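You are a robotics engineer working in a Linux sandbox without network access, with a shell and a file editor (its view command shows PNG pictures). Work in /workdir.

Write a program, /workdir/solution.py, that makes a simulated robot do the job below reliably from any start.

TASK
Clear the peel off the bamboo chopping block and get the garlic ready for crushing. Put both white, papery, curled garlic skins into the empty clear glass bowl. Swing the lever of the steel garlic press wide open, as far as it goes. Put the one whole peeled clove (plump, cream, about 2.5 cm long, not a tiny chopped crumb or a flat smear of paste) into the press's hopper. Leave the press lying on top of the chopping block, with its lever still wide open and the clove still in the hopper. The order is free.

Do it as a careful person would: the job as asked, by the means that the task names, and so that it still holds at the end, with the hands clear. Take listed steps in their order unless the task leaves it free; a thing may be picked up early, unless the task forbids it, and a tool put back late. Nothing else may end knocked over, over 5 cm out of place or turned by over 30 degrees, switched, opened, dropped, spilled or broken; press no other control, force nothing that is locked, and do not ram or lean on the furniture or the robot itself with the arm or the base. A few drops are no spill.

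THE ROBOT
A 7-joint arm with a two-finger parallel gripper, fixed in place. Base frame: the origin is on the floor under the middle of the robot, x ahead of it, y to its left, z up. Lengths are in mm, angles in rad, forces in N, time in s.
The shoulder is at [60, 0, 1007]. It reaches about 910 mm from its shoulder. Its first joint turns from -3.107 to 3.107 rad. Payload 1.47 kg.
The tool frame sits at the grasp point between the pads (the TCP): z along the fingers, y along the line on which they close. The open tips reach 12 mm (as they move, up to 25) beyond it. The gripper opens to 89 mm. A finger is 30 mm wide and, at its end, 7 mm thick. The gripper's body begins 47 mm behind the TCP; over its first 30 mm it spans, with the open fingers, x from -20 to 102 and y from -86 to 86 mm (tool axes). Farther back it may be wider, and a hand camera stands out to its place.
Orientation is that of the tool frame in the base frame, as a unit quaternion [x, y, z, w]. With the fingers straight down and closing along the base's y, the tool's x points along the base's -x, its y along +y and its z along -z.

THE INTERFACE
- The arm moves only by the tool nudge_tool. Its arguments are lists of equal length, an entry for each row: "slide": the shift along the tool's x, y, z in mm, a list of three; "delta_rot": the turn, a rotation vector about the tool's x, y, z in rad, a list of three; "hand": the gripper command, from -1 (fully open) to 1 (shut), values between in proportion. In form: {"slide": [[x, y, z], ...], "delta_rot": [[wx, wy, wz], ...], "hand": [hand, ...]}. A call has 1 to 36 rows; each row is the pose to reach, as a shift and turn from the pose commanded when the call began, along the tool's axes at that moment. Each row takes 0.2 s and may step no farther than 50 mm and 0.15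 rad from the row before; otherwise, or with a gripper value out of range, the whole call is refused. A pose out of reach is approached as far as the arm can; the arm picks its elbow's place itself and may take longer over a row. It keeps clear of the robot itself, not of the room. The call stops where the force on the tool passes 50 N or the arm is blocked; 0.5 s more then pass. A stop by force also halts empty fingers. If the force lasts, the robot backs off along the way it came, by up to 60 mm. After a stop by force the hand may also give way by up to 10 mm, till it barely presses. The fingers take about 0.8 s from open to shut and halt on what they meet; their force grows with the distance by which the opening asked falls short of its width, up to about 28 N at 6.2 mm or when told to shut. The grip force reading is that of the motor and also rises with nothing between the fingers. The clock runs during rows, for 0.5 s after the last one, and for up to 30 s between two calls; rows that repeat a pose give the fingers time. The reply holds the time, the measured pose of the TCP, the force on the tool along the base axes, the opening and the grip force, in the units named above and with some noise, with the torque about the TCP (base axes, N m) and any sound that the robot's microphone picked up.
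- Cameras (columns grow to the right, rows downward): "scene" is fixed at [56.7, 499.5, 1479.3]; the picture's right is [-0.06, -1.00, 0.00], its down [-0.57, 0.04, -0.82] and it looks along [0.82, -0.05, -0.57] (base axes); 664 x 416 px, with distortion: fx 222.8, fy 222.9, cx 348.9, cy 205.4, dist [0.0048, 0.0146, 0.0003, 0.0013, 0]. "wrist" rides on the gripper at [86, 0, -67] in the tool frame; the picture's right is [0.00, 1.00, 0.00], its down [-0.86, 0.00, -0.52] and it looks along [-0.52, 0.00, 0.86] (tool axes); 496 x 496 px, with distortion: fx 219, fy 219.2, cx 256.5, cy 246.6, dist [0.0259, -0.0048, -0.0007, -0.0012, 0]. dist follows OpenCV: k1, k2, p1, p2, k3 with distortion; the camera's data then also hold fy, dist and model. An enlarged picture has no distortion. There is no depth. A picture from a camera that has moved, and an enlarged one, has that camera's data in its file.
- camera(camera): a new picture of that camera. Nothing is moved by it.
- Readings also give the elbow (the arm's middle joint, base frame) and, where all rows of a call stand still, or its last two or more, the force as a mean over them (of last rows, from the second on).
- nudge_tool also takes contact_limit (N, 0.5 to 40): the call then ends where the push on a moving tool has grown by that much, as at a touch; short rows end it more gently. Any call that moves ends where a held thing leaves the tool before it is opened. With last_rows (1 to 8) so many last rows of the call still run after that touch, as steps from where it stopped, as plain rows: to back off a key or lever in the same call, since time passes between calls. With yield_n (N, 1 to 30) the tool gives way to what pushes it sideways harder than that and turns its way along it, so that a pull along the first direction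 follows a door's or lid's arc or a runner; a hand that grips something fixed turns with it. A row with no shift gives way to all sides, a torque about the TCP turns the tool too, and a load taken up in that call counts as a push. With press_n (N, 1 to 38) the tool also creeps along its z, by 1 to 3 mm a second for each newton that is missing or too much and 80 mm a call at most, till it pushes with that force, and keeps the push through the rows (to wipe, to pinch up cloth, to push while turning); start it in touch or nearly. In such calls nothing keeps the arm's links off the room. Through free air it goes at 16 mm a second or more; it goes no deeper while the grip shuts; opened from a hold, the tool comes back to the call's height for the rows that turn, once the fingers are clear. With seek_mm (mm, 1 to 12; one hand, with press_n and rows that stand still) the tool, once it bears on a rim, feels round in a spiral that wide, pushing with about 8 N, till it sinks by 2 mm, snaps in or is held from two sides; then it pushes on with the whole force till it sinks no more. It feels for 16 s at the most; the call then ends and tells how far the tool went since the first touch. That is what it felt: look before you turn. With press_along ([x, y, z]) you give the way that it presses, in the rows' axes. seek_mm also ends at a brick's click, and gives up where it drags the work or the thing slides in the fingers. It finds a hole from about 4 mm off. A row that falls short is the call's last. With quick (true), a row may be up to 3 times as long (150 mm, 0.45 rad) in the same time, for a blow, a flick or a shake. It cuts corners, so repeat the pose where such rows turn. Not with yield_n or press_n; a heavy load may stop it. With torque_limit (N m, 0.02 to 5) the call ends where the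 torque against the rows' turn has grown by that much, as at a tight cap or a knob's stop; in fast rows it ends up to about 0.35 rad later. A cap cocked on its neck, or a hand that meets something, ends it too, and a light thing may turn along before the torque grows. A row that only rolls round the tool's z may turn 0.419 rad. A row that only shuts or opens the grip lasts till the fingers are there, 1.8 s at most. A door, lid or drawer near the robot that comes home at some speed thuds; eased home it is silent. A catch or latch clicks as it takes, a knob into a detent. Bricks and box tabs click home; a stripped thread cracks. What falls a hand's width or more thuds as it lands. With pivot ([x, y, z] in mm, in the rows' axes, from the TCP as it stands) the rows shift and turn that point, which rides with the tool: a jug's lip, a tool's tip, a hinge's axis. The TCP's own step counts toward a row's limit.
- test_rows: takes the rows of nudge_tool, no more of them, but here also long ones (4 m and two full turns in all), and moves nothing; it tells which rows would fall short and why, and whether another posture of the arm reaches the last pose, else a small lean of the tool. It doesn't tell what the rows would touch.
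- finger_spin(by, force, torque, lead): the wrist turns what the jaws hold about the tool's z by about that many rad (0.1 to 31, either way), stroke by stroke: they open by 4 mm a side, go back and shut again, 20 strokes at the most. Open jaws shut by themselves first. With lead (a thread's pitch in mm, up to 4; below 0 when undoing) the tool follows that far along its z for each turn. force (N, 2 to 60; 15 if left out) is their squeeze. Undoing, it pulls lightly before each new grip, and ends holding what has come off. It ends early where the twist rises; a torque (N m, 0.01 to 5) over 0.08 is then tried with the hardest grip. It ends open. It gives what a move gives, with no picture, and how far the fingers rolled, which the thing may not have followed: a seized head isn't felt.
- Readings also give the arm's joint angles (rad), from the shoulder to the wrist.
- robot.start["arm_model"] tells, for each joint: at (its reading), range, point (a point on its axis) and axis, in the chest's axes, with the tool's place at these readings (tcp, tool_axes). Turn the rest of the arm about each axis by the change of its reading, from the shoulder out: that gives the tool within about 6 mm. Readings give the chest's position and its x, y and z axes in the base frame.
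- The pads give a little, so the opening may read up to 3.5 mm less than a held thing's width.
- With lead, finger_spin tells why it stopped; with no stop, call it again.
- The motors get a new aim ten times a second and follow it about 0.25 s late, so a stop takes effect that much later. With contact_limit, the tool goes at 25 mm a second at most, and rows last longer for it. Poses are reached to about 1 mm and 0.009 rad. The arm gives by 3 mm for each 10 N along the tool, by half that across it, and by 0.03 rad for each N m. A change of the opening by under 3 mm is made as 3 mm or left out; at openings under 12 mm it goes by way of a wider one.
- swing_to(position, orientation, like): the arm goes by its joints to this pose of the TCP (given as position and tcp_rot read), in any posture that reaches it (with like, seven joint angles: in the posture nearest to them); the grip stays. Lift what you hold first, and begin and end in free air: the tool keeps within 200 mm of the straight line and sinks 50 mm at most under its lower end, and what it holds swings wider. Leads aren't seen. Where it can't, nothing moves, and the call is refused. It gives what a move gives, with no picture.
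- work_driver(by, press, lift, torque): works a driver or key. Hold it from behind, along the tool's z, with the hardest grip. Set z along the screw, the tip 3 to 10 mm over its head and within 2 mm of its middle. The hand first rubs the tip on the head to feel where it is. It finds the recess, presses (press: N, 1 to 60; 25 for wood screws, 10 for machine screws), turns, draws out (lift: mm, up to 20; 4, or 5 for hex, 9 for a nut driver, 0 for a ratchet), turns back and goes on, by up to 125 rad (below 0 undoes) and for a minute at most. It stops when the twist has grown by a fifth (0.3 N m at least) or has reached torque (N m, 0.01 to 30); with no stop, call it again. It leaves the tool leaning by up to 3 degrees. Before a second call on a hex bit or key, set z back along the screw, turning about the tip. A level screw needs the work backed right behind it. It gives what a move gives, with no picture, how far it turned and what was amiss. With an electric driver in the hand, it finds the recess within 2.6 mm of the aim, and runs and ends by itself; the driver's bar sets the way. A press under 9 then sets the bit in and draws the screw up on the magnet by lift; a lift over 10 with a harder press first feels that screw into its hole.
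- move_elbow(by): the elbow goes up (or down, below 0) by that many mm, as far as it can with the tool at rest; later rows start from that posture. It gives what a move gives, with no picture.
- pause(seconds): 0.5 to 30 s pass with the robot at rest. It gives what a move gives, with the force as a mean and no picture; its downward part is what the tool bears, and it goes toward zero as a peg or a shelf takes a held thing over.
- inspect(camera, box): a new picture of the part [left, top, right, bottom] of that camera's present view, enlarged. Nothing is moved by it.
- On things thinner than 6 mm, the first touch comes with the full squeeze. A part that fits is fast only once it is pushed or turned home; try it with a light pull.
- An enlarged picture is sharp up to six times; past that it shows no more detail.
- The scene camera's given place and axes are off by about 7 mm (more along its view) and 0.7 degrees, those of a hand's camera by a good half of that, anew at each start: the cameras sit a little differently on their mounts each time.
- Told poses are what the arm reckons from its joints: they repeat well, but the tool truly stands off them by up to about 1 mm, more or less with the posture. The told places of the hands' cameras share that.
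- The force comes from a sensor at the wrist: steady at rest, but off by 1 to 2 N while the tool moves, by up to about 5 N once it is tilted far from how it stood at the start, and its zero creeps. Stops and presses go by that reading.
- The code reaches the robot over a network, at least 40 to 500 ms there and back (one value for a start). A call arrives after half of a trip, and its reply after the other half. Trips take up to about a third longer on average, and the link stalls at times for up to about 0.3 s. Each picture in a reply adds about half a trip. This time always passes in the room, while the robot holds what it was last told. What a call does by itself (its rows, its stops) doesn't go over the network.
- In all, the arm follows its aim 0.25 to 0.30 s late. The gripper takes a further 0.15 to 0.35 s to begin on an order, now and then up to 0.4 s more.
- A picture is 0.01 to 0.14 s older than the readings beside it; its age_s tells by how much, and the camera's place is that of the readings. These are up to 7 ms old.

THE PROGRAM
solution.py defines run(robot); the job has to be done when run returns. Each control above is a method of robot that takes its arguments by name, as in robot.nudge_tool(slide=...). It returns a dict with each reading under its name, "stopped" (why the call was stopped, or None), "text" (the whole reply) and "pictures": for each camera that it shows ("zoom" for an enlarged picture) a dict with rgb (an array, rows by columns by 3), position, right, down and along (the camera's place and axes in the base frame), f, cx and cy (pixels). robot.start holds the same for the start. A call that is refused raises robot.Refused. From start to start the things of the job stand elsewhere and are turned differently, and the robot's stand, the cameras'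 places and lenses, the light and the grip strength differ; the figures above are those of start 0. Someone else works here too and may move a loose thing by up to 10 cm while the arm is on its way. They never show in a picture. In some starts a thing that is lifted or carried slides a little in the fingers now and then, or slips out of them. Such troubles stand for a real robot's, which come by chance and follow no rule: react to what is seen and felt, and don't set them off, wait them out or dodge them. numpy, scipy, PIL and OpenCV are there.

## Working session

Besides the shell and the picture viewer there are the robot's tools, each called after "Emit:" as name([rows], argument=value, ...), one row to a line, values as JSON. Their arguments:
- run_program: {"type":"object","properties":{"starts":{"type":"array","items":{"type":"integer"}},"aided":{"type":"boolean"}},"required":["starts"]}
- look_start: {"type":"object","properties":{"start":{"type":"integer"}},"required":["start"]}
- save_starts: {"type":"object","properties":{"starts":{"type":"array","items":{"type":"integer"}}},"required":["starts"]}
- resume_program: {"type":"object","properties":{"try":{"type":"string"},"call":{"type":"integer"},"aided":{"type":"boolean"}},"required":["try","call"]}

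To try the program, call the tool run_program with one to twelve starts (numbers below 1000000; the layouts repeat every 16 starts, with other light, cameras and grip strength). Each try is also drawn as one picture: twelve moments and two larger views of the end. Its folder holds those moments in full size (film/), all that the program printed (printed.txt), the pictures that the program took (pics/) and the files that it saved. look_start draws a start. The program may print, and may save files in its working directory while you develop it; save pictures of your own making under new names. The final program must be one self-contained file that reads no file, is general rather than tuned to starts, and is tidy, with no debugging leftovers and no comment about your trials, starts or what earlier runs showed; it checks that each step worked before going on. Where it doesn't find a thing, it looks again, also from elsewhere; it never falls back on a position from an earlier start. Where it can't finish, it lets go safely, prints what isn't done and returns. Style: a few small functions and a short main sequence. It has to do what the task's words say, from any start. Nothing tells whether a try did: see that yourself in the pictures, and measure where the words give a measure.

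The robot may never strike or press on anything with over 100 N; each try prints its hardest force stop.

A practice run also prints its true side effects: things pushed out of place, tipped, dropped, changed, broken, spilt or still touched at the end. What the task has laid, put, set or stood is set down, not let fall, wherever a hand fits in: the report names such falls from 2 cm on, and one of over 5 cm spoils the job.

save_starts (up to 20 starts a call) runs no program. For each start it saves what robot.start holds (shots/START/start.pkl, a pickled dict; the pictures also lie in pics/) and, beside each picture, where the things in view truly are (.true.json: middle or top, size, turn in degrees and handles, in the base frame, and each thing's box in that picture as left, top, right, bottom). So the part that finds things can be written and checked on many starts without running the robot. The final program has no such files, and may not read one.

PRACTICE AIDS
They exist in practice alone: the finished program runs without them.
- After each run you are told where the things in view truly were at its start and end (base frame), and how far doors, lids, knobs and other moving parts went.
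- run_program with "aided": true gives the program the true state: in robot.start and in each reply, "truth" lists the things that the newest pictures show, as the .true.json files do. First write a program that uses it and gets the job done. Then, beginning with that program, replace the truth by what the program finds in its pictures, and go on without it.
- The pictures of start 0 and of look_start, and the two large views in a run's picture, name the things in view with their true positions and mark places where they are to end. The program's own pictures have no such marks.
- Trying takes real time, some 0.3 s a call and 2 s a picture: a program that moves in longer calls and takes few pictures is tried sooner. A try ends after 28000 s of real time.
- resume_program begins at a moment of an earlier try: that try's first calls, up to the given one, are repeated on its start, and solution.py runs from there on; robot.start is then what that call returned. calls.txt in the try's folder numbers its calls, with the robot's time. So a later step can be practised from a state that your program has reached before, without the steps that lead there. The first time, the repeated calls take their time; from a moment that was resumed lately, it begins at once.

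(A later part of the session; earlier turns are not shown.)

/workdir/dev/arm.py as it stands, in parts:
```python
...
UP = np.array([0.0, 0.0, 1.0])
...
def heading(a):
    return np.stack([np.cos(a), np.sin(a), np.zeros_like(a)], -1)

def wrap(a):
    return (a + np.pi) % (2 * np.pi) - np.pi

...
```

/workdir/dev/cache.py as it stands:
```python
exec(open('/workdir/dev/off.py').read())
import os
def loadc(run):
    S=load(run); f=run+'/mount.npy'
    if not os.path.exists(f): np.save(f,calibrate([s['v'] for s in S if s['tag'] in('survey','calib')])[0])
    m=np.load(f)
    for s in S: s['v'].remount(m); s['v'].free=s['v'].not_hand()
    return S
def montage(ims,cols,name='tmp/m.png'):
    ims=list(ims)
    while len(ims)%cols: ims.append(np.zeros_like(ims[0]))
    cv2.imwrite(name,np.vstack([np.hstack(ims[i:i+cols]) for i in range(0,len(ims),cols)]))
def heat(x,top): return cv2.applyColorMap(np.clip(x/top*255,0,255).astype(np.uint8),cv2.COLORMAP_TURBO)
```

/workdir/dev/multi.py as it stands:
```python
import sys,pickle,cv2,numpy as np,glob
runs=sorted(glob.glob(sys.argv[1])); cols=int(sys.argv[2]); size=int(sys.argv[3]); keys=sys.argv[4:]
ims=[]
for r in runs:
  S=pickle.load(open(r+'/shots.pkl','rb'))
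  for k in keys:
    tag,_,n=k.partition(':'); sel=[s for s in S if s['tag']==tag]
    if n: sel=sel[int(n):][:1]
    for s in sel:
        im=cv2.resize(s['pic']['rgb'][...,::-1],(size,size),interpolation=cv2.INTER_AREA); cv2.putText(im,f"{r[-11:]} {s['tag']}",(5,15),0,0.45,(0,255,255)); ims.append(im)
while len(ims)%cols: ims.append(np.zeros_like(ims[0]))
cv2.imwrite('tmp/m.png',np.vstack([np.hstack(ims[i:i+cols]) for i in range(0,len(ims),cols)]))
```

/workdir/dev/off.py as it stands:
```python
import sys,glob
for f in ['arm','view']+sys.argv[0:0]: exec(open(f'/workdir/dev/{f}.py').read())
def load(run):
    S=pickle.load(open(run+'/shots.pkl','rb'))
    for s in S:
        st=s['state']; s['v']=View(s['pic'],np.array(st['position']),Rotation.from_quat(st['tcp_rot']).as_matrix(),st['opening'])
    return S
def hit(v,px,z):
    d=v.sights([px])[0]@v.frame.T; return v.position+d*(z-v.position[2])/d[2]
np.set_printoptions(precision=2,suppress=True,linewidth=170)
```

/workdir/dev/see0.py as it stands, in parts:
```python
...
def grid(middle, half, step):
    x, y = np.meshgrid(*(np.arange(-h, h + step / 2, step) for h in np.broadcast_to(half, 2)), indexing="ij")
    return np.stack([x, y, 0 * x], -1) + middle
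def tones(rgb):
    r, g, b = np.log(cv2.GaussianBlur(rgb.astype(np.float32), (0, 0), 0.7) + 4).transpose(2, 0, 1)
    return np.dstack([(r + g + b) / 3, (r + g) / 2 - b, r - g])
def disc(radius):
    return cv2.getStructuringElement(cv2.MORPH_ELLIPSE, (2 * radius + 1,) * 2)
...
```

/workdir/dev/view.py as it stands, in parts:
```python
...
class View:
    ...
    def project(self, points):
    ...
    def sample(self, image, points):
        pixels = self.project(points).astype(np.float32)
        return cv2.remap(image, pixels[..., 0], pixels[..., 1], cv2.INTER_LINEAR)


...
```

View /workdir/tmp/m.png

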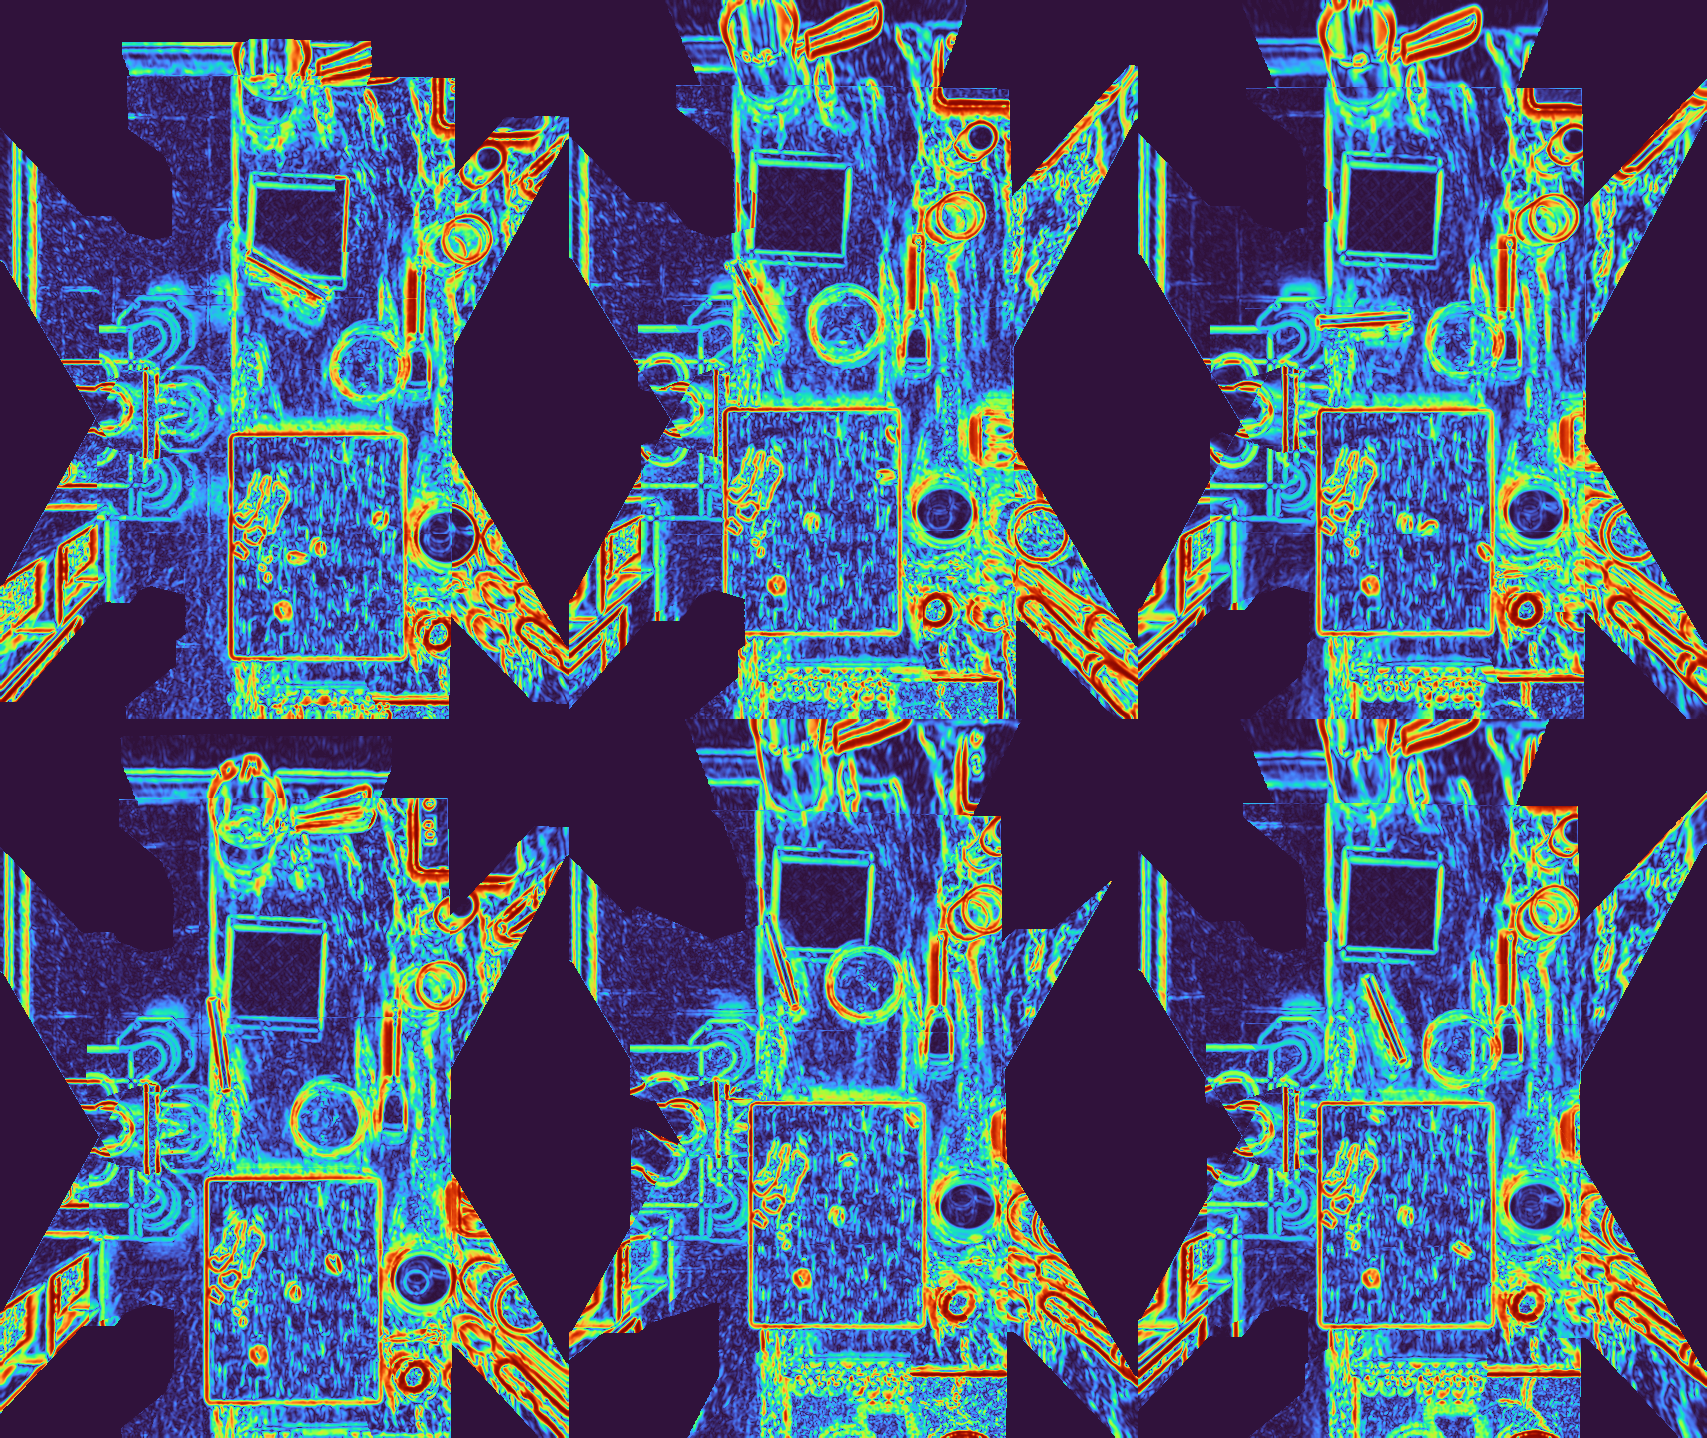

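```bash
cd /workdir && cat > dev/see1.py <<'EOF'
def wire(*lines, step=5.0, weight=1.0):
    """Short strokes along polylines; each is two ends of x, y, z and weight."""
    pieces = []
    for line in lines:
        for a, b in zip(line[:-1], line[1:]):
            stops = np.linspace([*a, weight], [*b, weight], max(2, round(np.linalg.norm(np.subtract(a, b)) / step) + 1))
            pieces.append(np.stack([stops[:-1], stops[1:]], 1))
    return np.concatenate(pieces)
def mirrored(*wires):
    return np.concatenate(wires + tuple(w * [1, -1, 1, 1] for w in wires))
PIVOT=np.array([0,0,35.5])
LEVER=mirrored(wire([(-4, 9.5, 41), (181, 9.5, 43)],step=6), wire([(-4, 0, 41), (-4, 9, 41)], [(181, 0, 43), (181, 9, 43)],step=2.5),
    wire([(-40,9.5,41),(-14,9.5,41)],[(191,9.5,43),(217,9.5,43)],weight=-1), wire([(5,2,41),(175,2,43)],step=6,weight=-0.7))
def raised(angle):
    w=LEVER[LEVER[:,0,3]>0].copy(); w[...,:3]=(w[...,:3] - PIVOT) @ Rotation.from_euler("y", angle).as_matrix() + PIVOT
    return w
RAILS = mirrored(wire([(7.5, 10, 29), (7.5, 15.5, 29), (42.5, 15.5, 29), (42.5, 10, 29)], [(-6, 15, 40), (6, 15, 40)], step=2.5))
SHUT_PRESS = np.concatenate([RAILS, LEVER])
OPEN_PRESS = np.concatenate([RAILS, mirrored(wire([(7.5, 0, 29), (7.5, 10, 29)], [(42.5, 0, 29), (42.5, 10, 29)], step=1.5),wire([(46, 9.5, 28), (105, 9.5, 15), (180, 9.5, 8.5)],step=8))])
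BOWL = wire(69 * heading(np.linspace(0, 2 * np.pi, 73)) + 64 * UP,step=6)
BLOCK = wire([(175, 225, 0), (-175, 225, 0), (-175, -225, 0), (175, -225, 0), (175, 225, 0)], step=12)
def placed(points, place):
    """points of a thing in the base frame; place = x,y,z,heading (any leading shape)."""
    place=np.asarray(place); p=place.reshape(place.shape[:-1]+(1,)*(np.ndim(points)-1)+(4,))
    points=np.asarray(points,float)
    xy=(points[...,0]+1j*points[...,1])*np.exp(1j*p[...,3])
    return np.stack([xy.real+p[...,0],xy.imag+p[...,1],points[...,2]+p[...,2]],-1)
EPS=0.05
def edge_field(colour, blur):
    """Per pixel, how clearly an edge runs there; twice its direction is the phase."""
    down, across = np.gradient(cv2.GaussianBlur(colour[...,:2], (0, 0), 0.6), axis=(0, 1))
    slope = across + 1j * down
    field = -np.sum(slope ** 2, 2) / (np.sum(np.abs(slope) ** 2, 2) + EPS ** 2)
    return cv2.GaussianBlur(np.dstack([field.real, field.imag]), (0, 0), blur)
def phases(ends, model):
    return np.exp(2j * np.angle(np.diff(ends[..., 0] + 1j * ends[..., 1])[..., 0])) * model[:, 0, 3]
def sweep(views, model, middle, half, turns, step=2.0, n=1, dbg=None):
    reach = int(np.hypot(*model[..., :2].T).max() / step) + 2
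    points = grid(middle + np.median(model[..., 2]) * UP, np.add(half, reach * step), step).transpose(1,0,2)
    seen = [cv2.erode(v.sample(v.free, points), disc(3))[..., None] for v in views]
    field = sum(edge_field(v.sample(tones(v.rgb), points), 0.7) * s for v, s in zip(views, seen)) / (sum(seen)+np.float32(0.5))
    scores = []
    for turn in turns:
        ends = placed(model, [0, 0, 0, turn])
        stencil = np.zeros((2 * reach + 1,) * 2, np.complex64)
        x, y, _ = np.round(ends.mean(1).T / step).astype(int) + reach
        np.add.at(stencil, (y, x), phases(ends, model) / np.sum(model[:,0,3]>0))
        scores.append(cv2.matchTemplate(field, np.dstack([stencil.real, stencil.imag]), cv2.TM_CCORR))
    scores=np.array(scores); best=scores.max(0); out=[]
    for _ in range(n):
        y,x=np.unravel_index(best.argmax(),best.shape); out.append((np.r_[points[y+reach,x+reach,:2],middle[2],turns[scores[:,y,x].argmax()]],best[y,x]))
        cv2.circle(best,(int(x),int(y)),int(30/step),0,-1)
    if dbg is not None: dbg.append(heat(np.linalg.norm(field,axis=2),1))
    return out
def agreement(views, model, places):
    ends = placed(model, places)
    total = count = 0
    for v in views:
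        px = v.project(ends)
        at = px.mean(-2).astype(np.float32)
        got = cv2.remap(v.edges, at, None, cv2.INTER_LINEAR); seen = cv2.remap(v.free, at, None, cv2.INTER_NEAREST)
        total = total + (seen * ((got[..., 0] - 1j * got[..., 1]) * phases(px, model)).real).sum(1)
        count = count + seen @ (model[:,0,3]>0).astype(float)
    return total / np.maximum(count, 0.5 * np.sum(model[:,0,3]>0))
def settle(views, model, place, span=6.0):
    for v in views: v.edges=edge_field(tones(v.rgb),1.5)
    steps = np.stack(np.meshgrid(*[np.linspace(-1, 1, 9)] * 2, 0, np.linspace(-1, 1, 9)/np.abs(model).max()*1.5), -1).reshape(-1, 4)
    for size in (span, span / 2, span / 6):
        places = place + size * steps
        scores = agreement(views, model, places)
        place = places[scores.argmax()]
    return place, scores.max()
EOF
cat > tmp/s.py <<'EOF'
exec(open('dev/cache.py').read()); exec(open('dev/see0.py').read()); exec(open('dev/see1.py').read())
def first(S,n): return [t for s in S for t in s['truth'] if t['name']==n][0]
for run in sorted(glob.glob('runs/01[14]*'))+['runs/008_start8','runs/008_start1']:
    S=loadc(run); V=[s['v'] for s in S if s['tag']=='survey'][:4]; zc,zb=880,923; print(run[5:],end='')
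    pr=first(S,'garlic press'); tp=np.r_[first(S,'garlic press lever')['pivot'][:2],np.radians(pr['yaw'])]
    for name,model,mid,half,turns,step,tr in [('block',BLOCK,[570,150,zb],(250,350),np.radians(np.arange(0,180,2)),4.,np.r_[first(S,'chopping block top')['top'][:2],0]),('bowl',BOWL,[600,0,zc],(350,600),[0.],2.,np.r_[first(S,'glass scraps bowl')['centre'][:2],0]),('press',SHUT_PRESS,[550,-100,zc],(330,480),np.radians(np.arange(0,360,3)),2.,tp)]:
        C=sweep(V,model,np.array(mid,float),half,turns,step,3 if name=='press' else 2)
        F=[settle(V,model,c[0]) for c in C]
        print('  ',name,' | '.join(f"{np.linalg.norm(f[0][:2]-tr[:2]):.0f}"+(f"/{np.degrees(wrap(f[0][3]-tr[2])):.0f}" if name=='press' else '')+f" {c[1]:.2f} {f[1]:.2f}" for c,f in zip(C,F)),end='')
    print()
EOF
time python3 tmp/s.py
cat > tmp/f.py <<'EOF'
exec(open('dev/cache.py').read()); exec(open('dev/see0.py').read()); exec(open('dev/see1.py').read())
rng=np.random.default_rng(0); R={}
for run in sorted(glob.glob('runs/011*')):
    S=loadc(run)
    for s in S:
        g=lambda n:[t for t in s['truth'] if t['name']==n]
        if s['tag'] in('press','hover press','placed','prelever','open','openfull','nearhop','overhop','end') and g('garlic press lever') and g('garlic press'):
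            lv=g('garlic press lever')[0]; tp=np.r_[lv['pivot'][:2],923 if lv['pivot'][2]>940 else 880,np.radians(g('garlic press')[0]['yaw'])]
            op=lv['now']>90; M,W=(OPEN_PRESS,SHUT_PRESS) if op else (SHUT_PRESS,OPEN_PRESS)
            p,sc=settle([s['v']],M,tp+rng.uniform(-1,1,4)*[4,4,0,0.03]); e=placed([25,0,0],p)-placed([25,0,0],tp); u=heading(tp[3])
            wrong=max(settle([s['v']],M,tp+d)[1] for d in [np.r_[u*20,0],np.r_[-u*20,0],np.r_[heading(tp[3]+1.57)*22,0],np.r_[u*177,np.pi]])
            lever=[agreement([s['v']],raised(np.radians(a)),p[None])[0] for a in (0,120,130,140,150)]
            R.setdefault((s['tag'],op),[]).append([e@u,e@heading(tp[3]+1.57),np.degrees(p[3]-tp[3]),sc,wrong,settle([s['v']],W,tp)[1],*lever])
for k in R: a=np.array(R[k]); print(k,len(a),'\n   ',a.min(0),'\n   ',a.max(0))
EOF
python3 tmp/f.py
```

```text
011_start0   block 1 0.58 0.57 | 451 0.34 0.37   bowl 1 0.54 0.61 | 358 0.35 0.40   press 1/-0 0.38 0.36 | 177/-180 0.32 0.33 | 483/62 0.31 0.27
011_start2   block 1 0.51 0.52 | 28 0.28 0.29   bowl 0 0.58 0.64 | 408 0.26 0.26   press 1/-1 0.41 0.41 | 177/179 0.40 0.38 | 394/-151 0.32 0.33
011_start3   block 1 0.54 0.53 | 22 0.28 0.28   bowl 2 0.48 0.56 | 339 0.27 0.28   press 2/0 0.39 0.39 | 178/-179 0.35 0.36 | 369/96 0.33 0.33
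011_start5   block 2 0.54 0.53 | 452 0.31 0.31   bowl 1 0.57 0.61 | 352 0.35 0.41   press 1/0 0.41 0.43 | 175/-179 0.39 0.42 | 227/9 0.34 0.31
011_start6   block 1 0.54 0.49 | 24 0.28 0.30   bowl 1 0.47 0.55 | 481 0.25 0.25   press 1/-0 0.30 0.33 | 176/179 0.30 0.29 | 327/-162 0.25 0.32
011_start9   block 1 0.55 0.50 | 27 0.30 0.29   bowl 1 0.51 0.57 | 339 0.26 0.26   press 0/0 0.37 0.39 | 175/-180 0.37 0.39 | 321/25 0.33 0.32
014_start10   block 1 0.55 0.47 | 72 0.28 0.26   bowl 1 0.51 0.59 | 417 0.22 0.21   press 2/0 0.48 0.49 | 174/-179 0.43 0.40 | 149/-178 0.33 0.34
014_start13   block 1 0.50 0.51 | 451 0.30 0.32   bowl 1 0.59 0.68 | 362 0.30 0.32   press 1/-0 0.32 0.33 | 451/-123 0.32 0.31 | 322/55 0.29 0.30
014_start4   block 1 0.55 0.49 | 72 0.29 0.27   bowl 1 0.53 0.62 | 366 0.23 0.22   press 1/0 0.35 0.39 | 319/0 0.33 0.37 | 175/180 0.31 0.33
014_start7   block 0 0.55 0.54 | 450 0.29 0.31   bowl 1 0.56 0.61 | 358 0.28 0.31   press 2/-0 0.37 0.40 | 178/179 0.37 0.32 | 368/-106 0.33 0.30
008_start8   block 3 0.60 0.61 | 25 0.36 0.37   bowl 3 0.47 0.54 | 302 0.30 0.50   press 1/0 0.36 0.38 | 323/-176 0.30 0.30 | 232/-180 0.29 0.28
008_start1   block 1 0.54 0.54 | 452 0.31 0.30   bowl 1 0.55 0.59 | 356 0.36 0.41   press 2/1 0.35 0.36 | 178/180 0.33 0.30 | 325/-97 0.32 0.29
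('press', False) 12 
    [-0.37 -2.08 -0.99  0.53  0.45  0.24  0.62 -0.07 -0.05 -0.05 -0.05] 
    [1.79 0.96 0.25 0.66 0.53 0.45 0.73 0.07 0.06 0.06 0.04]
('hover press', False) 6 
    [-0.67 -1.56 -0.82  0.39  0.31  0.28  0.37 -0.05 -0.04 -0.05 -0.05] 
    [1.44 1.   0.02 0.65 0.56 0.46 0.76 0.08 0.11 0.17 0.18]
('placed', False) 6 
    [ 0.03 -7.74 -2.89  0.    0.    0.    0.   -0.01 -0.01 -0.01 -0.  ] 
    [15.67  0.66  0.2   0.62  0.5   0.43  0.73  0.09  0.12  0.11  0.08]
('prelever', False) 6 
    [-0.98 -0.74 -0.45  0.53  0.47  0.29  0.61 -0.16 -0.17 -0.1  -0.09] 
    [0.76 1.1  0.44 0.59 0.57 0.34 0.72 0.03 0.06 0.06 0.08]
('open', True) 6 
    [-1.31 -1.95 -0.81  0.64  0.35  0.46  0.14 -0.02  0.02  0.11  0.1 ] 
    [1.5  1.03 1.34 0.72 0.41 0.52 0.33 0.15 0.26 0.3  0.33]
('openfull', True) 6 
    [-1.72 -1.23 -0.61  0.64  0.35  0.41  0.25  0.31  0.35  0.35  0.34] 
    [1.99 1.03 0.77 0.69 0.54 0.5  0.39 0.47 0.52 0.5  0.4 ]
('nearhop', True) 6 
    [-1.63 -6.69 -5.16  0.    0.    0.    0.    0.    0.    0.    0.  ] 
    [12.43  4.64  2.2   0.25  0.18  0.12  0.05  0.    0.    0.    0.  ]
('overhop', True) 6 
    [-0.97 -5.24 -4.53  0.    0.    0.   -0.01 -0.02 -0.03 -0.04 -0.04] 
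    [16.11  0.84  1.65  0.39  0.26  0.16  0.04  0.08  0.07  0.05  0.02]
('end', True) 6 
    [ -3.07 -11.27  -4.47   0.     0.     0.     0.    -0.01  -0.01   0.     0.03] 
    [12.91  1.47  0.46  0.71  0.41  0.5   0.17  0.03  0.06  0.16  0.11]
real	1m3.201s
user	1m0.512s
sys	0m2.218s
```

```bash
cd /workdir && python3 dev/multi.py 'runs/011_start[0259]' 5 300 end openfull overbowl:-1 'hover press' prelever
```

```text
(no output)
```

View /workdir/tmp/m.png

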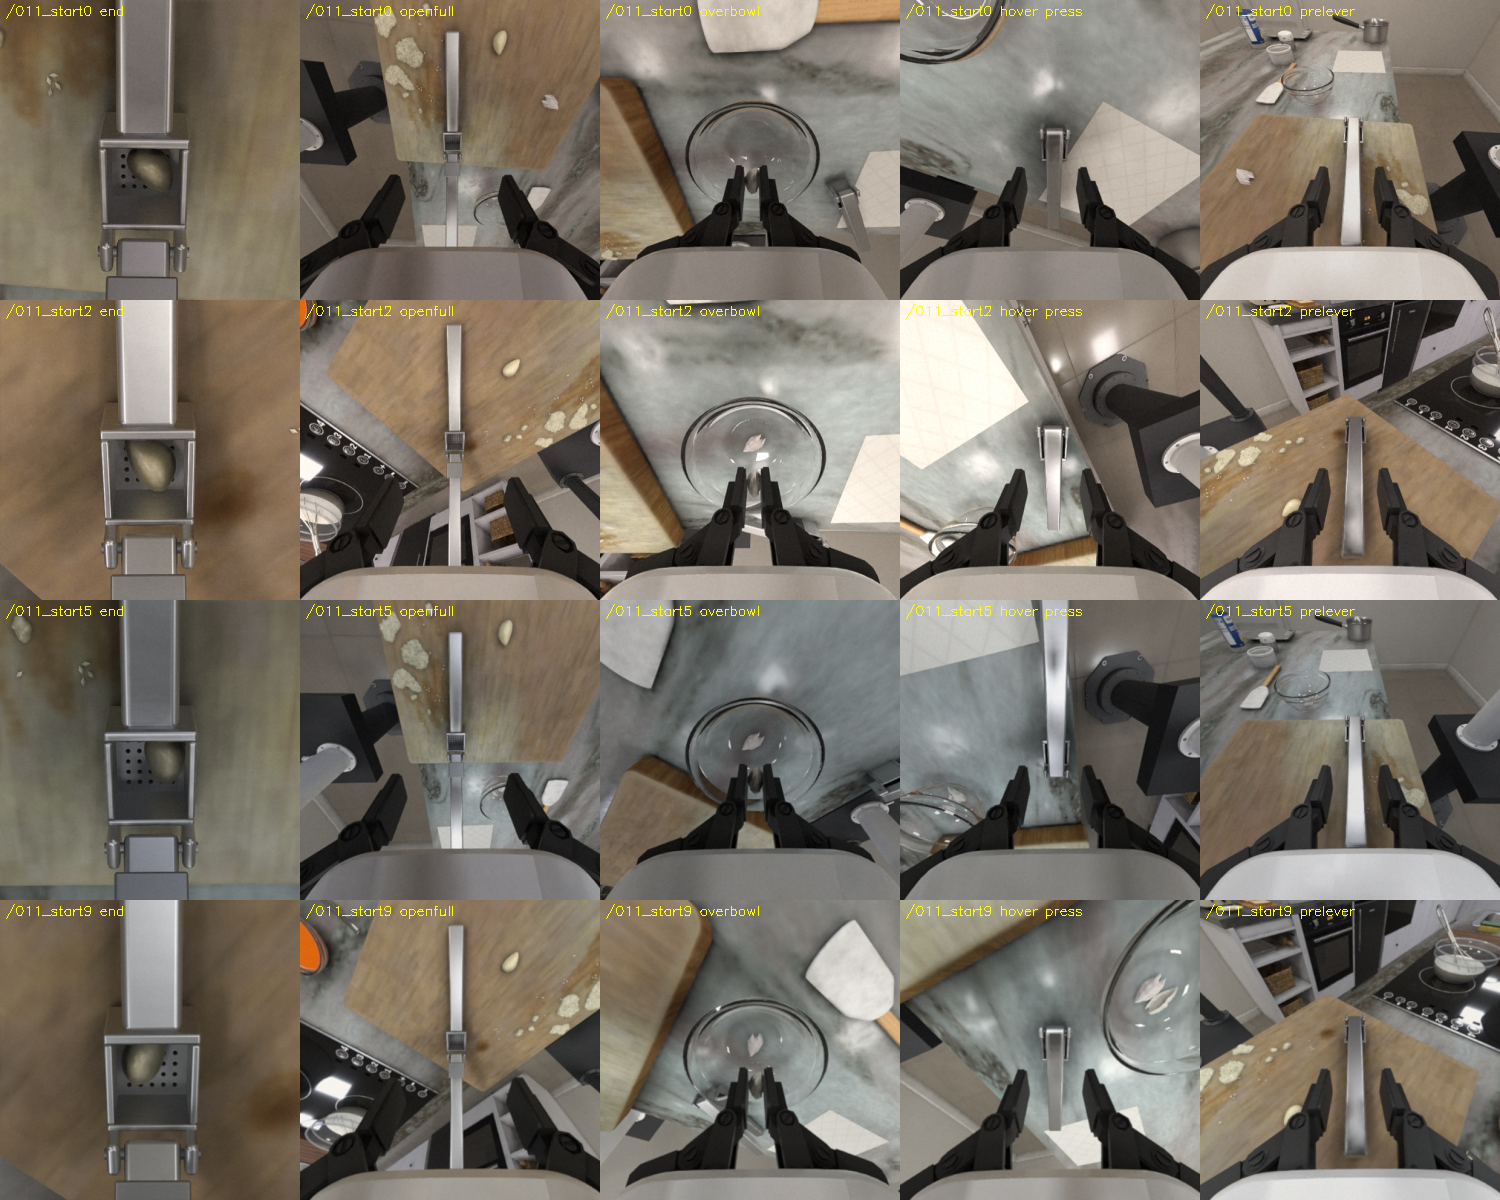

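```bash
cd /workdir; ls; ls dev tmp; cat dev/arm.py; cat dev/view.py
```

```text
dev
pics
runs
shots
solution.py
start0
tmp
dev:
aided.py
aidlib.py
arm.py
base0.py
cache.py
exp1.py
exp2.py
exp3.py
job1.py
mont.py
multi.py
off.py
see0.py
see1.py
shots.py
tail.py
view.py

tmp:
b.py
c.py
col.py
f.py
g.png
grid.py
j.py
m.png
m2.png
p.py
prof.py
s.py
s0.png
sum.py
t.py
w0.png
import numpy as np, cv2, pickle, time
from scipy.spatial.transform import Rotation

UP = np.array([0.0, 0.0, 1.0])
FULL_OPEN = 89.0
TIP = 25.0
WRIST_BACK, WRIST_SIDE, ARM_REACH = 272.0, 76.0, 644.0

def heading(a):
    return np.stack([np.cos(a), np.sin(a), np.zeros_like(a)], -1)

def wrap(a):
    return (a + np.pi) % (2 * np.pi) - np.pi

def pose_at(tips, yaw, pitch=0.0):
    return np.r_[tips, yaw, pitch * heading(yaw)[:2]]

def tool_axes(pose):
    lean = Rotation.from_rotvec([pose[5], -pose[4], 0])
    return (lean * Rotation.from_euler("ZY", [pose[3], np.pi])).as_matrix()

class Arm:
    def __init__(self, robot):
        self.robot, self.state, self.jaws = robot, robot.start, FULL_OPEN
        self.shoulder = np.array(robot.start["chest position"]) + robot.start["arm_model"]["point"][0]

    @property
    def tcp(self):
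        return np.array(self.state["position"], float)

    @property
    def axes(self):
        return Rotation.from_quat(self.state["tcp_rot"]).as_matrix()

    @property
    def pose(self):
        _, y, z = self.axes.T
        lean = z[:2] / np.sinc(np.arccos(np.clip(-z[2], -1, 1)) / np.pi)
        y = Rotation.from_rotvec([-lean[1], lean[0], 0]).apply(y)
        guess = self.bearing(self.tcp) + np.pi - self.state["joint angles"][6]
        return np.r_[self.tcp + TIP * z, guess + wrap(np.arctan2(-y[0], y[1]) - guess), lean]

    def bearing(self, p):
        return np.arctan2(p[..., 1] - self.shoulder[1], p[..., 0] - self.shoulder[0])

    def easy_yaw(self, p, yaw, period=2*np.pi):
        mid = self.bearing(p) + np.pi
        return mid + (yaw - mid + period / 2) % period - period / 2

    def stretch(self, tips, along):
        wrist = tips - WRIST_BACK * along - self.shoulder
        axial = np.sum(wrist * along, -1)
        return np.hypot(axial, np.sqrt(np.sum(wrist ** 2, -1) - axial ** 2) - WRIST_SIDE)

    def in_reach(self, pose):
        pose = pose.copy()
        for _ in range(40):
            if self.stretch(pose[:3], tool_axes(pose)[:, 2]) <= ARM_REACH:
                break
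            pose[4:] += 0.02 * heading(self.bearing(pose))[:2]
        return pose

    def nudge(self, slide, turn, **limits):
        hand = [float(1 - 2 * self.jaws / FULL_OPEN)] * len(slide)
        self.state = self.robot.nudge_tool(slide=np.array(slide).tolist(), delta_rot=np.array(turn).tolist(), hand=hand, **limits)

    def follow(self, poses, step=40.0, turn=0.13, **limits):
        path = [self.pose]
        for q in poses:
            d = q - path[-1]
            n = int(np.ceil(max(np.linalg.norm(d[:3]) / step, (abs(d[3]) + np.hypot(*d[4:])) / turn, 1)))
            path += list(np.linspace(path[-1], q, n + 1)[1:])
        for k in range(1, len(path), 36):
            rows, tcp, axes = path[k:k + 36], self.tcp, self.axes
            self.nudge([(q[:3] - TIP * tool_axes(q)[:, 2] - tcp) @ axes for q in rows],
                       [Rotation.from_matrix(axes.T @ tool_axes(q)).as_rotvec() for q in rows], **limits)
            miss = self.pose - rows[-1]
            if self.state["stopped"] or np.linalg.norm(miss[:3]) > 5 or np.linalg.norm(miss[3:]) > 0.03:
                print('   STOP',str(self.state['stopped'])[11:48],miss[:3].round(1))
                return False
        return True

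    def move(self, tips, yaw=None, pitch=0.0, **how):
        return self.follow([self.in_reach(pose_at(tips, self.pose[3] if yaw is None else yaw, pitch))], **how)

    def shift(self, by, **how):
        return self.follow([self.in_reach(self.pose + np.r_[by, 0, 0, 0])], **how)

    def set_jaws(self, opening, rows=3):
        self.jaws = opening
        self.nudge(np.zeros((rows, 3)), np.zeros((rows, 3)))
        return self.state["opening"]
def T(d,name): return [t for t in d['truth'] if t['name']==name]
def show(a,tag=''):
    l=a.state; print(tag,l['time_s'],a.pose[:3].round(1),np.degrees(a.pose[3:]).round(1),'F',l['ft_force'],'o',l['opening'],l['gripper_force'],'q',np.round(l['joint angles'],1))
from scipy.optimize import least_squares, minimize
from scipy import ndimage

class View:
    """One picture of the hand's camera, with the place it was taken from."""

    def __init__(self, picture, tcp, axes, opening, mount=np.zeros(6)):
        self.rgb, self.tcp, self.axes, self.opening = picture["rgb"], tcp, axes, opening
        self.focal = np.array([picture["f"], picture.get("fy", picture["f"])])
        self.middle = np.array([picture["cx"], picture["cy"]])
        self.dist = np.array(picture.get("dist", np.zeros(5)), float)
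        self.told = picture["position"], np.stack([picture[k] for k in ("right", "down", "along")], 1)
        self.remount(mount)
        self.free = self.not_hand()

    def remount(self, mount):
        position, frame = self.told
        self.position = position + frame @ mount[:3]
        self.frame = frame @ Rotation.from_rotvec(mount[3:]).as_matrix()

    def project(self, points):
        local = (points - self.position) @ self.frame
        flat = np.clip(local[..., :2] / np.maximum(local[..., 2:], 1.0), -2.5, 2.5)
        x, y = flat[..., 0], flat[..., 1]
        k1, k2, p1, p2, _ = self.dist
        r2 = x * x + y * y
        radial = 1 + k1 * r2 + k2 * r2 * r2
        bent = np.stack([x * radial + 2 * p1 * x * y + p2 * (r2 + 2 * x * x),
                         y * radial + 2 * p2 * x * y + p1 * (r2 + 2 * y * y)], -1)
        return bent * self.focal + self.middle

    def sights(self, pixels):
        """Unit rays through pixels, in the camera's axes."""
        lens = np.array([[self.focal[0], 0, self.middle[0]], [0, self.focal[1], self.middle[1]], [0, 0, 1]])
        flat = cv2.undistortPoints(np.reshape(pixels, (-1, 1, 2)).astype(float), lens, self.dist)[:, 0]
        rays = np.c_[flat, np.ones(len(flat))]
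        return rays / np.linalg.norm(rays, axis=1, keepdims=True)

    def not_hand(self):
        free = np.ones(self.rgb.shape[:2], np.uint8)
        gap = self.opening / 2
        tip = 14 + np.sqrt(55 ** 2 - (gap - 9) ** 2) - 42
        parts = [((-22, 24), (-95, 95), (-60, -42))]
        for side in (-1, 1):
            parts += [((-18, 18), side * np.array([gap - 2, gap + 10]), (-30, tip)),
                      ((-18, 18), side * np.array([gap - 2, gap + 22]), (-45, tip - 18)),
                      ((-18, 20), side * np.array([gap - 12, gap + 44]), (-55, tip - 45))]
        for part in parts:
            corners = np.stack(np.meshgrid(*part), -1).reshape(-1, 3) @ self.axes.T + self.tcp
            cv2.fillConvexPoly(free, cv2.convexHull(self.project(corners).astype(np.int32)), 0)
        return free

    def sample(self, image, points):
        pixels = self.project(points).astype(np.float32)
        return cv2.remap(image, pixels[..., 0], pixels[..., 1], cv2.INTER_LINEAR)


def matched_sights(views):
    sift = cv2.SIFT_create(1500, contrastThreshold=0.008)
    found = [sift.detectAndCompute(cv2.cvtColor(v.rgb, cv2.COLOR_RGB2GRAY), v.free) for v in views]
    pairs = []
    for i in range(len(views)):
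        for j in range(i):
            best = cv2.BFMatcher().knnMatch(found[i][1], found[j][1], k=2)
            good = [a for a, b in best if a.distance < 0.8 * b.distance]
            if good:
                pairs.append((views[i], views[i].sights([found[i][0][m.queryIdx].pt for m in good]),
                              views[j], views[j].sights([found[j][0][m.trainIdx].pt for m in good])))
    return pairs


def cross_sights(pairs):
    """Where each pair of rays comes closest, and the angle by which they miss."""
    points, misses = [], []
    for first, a, second, b in pairs:
        a, b, base = a @ first.frame.T, b @ second.frame.T, second.position - first.position
        normal = np.cross(a, b)
        square = np.sum(normal ** 2, 1) + 1e-9
        far_a = np.sum(np.cross(base, b) * normal, 1) / square
        far_b = np.sum(np.cross(base, a) * normal, 1) / square
        points.append((first.position + far_a[:, None] * a + second.position + far_b[:, None] * b) / 2)
        misses.append(normal @ base / np.sqrt(square) / np.hypot(far_a, far_b))
    return np.concatenate(points), np.concatenate(misses)


def calibrate(views):
    pairs = matched_sights(views)
    scale = np.array([3, 3, 3, 0.006, 0.006, 0.006])

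    def misses(x, keep):
        for view in views:
            view.remount(x * scale)
        return np.r_[cross_sights(pairs)[1][keep] / 0.0015, x]

    x = np.zeros(6)
    for gate in (0.03, 0.008, 0.004):
        points, miss = cross_sights(pairs)
        keep = (np.abs(miss) < gate) & (np.abs(points[:, 2] - np.median(points[:, 2])) < 120)
        x = least_squares(misses, x, args=(keep,), loss="cauchy", f_scale=gate / 0.004).x
        misses(x, keep)
    return x * scale, cross_sights(pairs)[0][keep]
```

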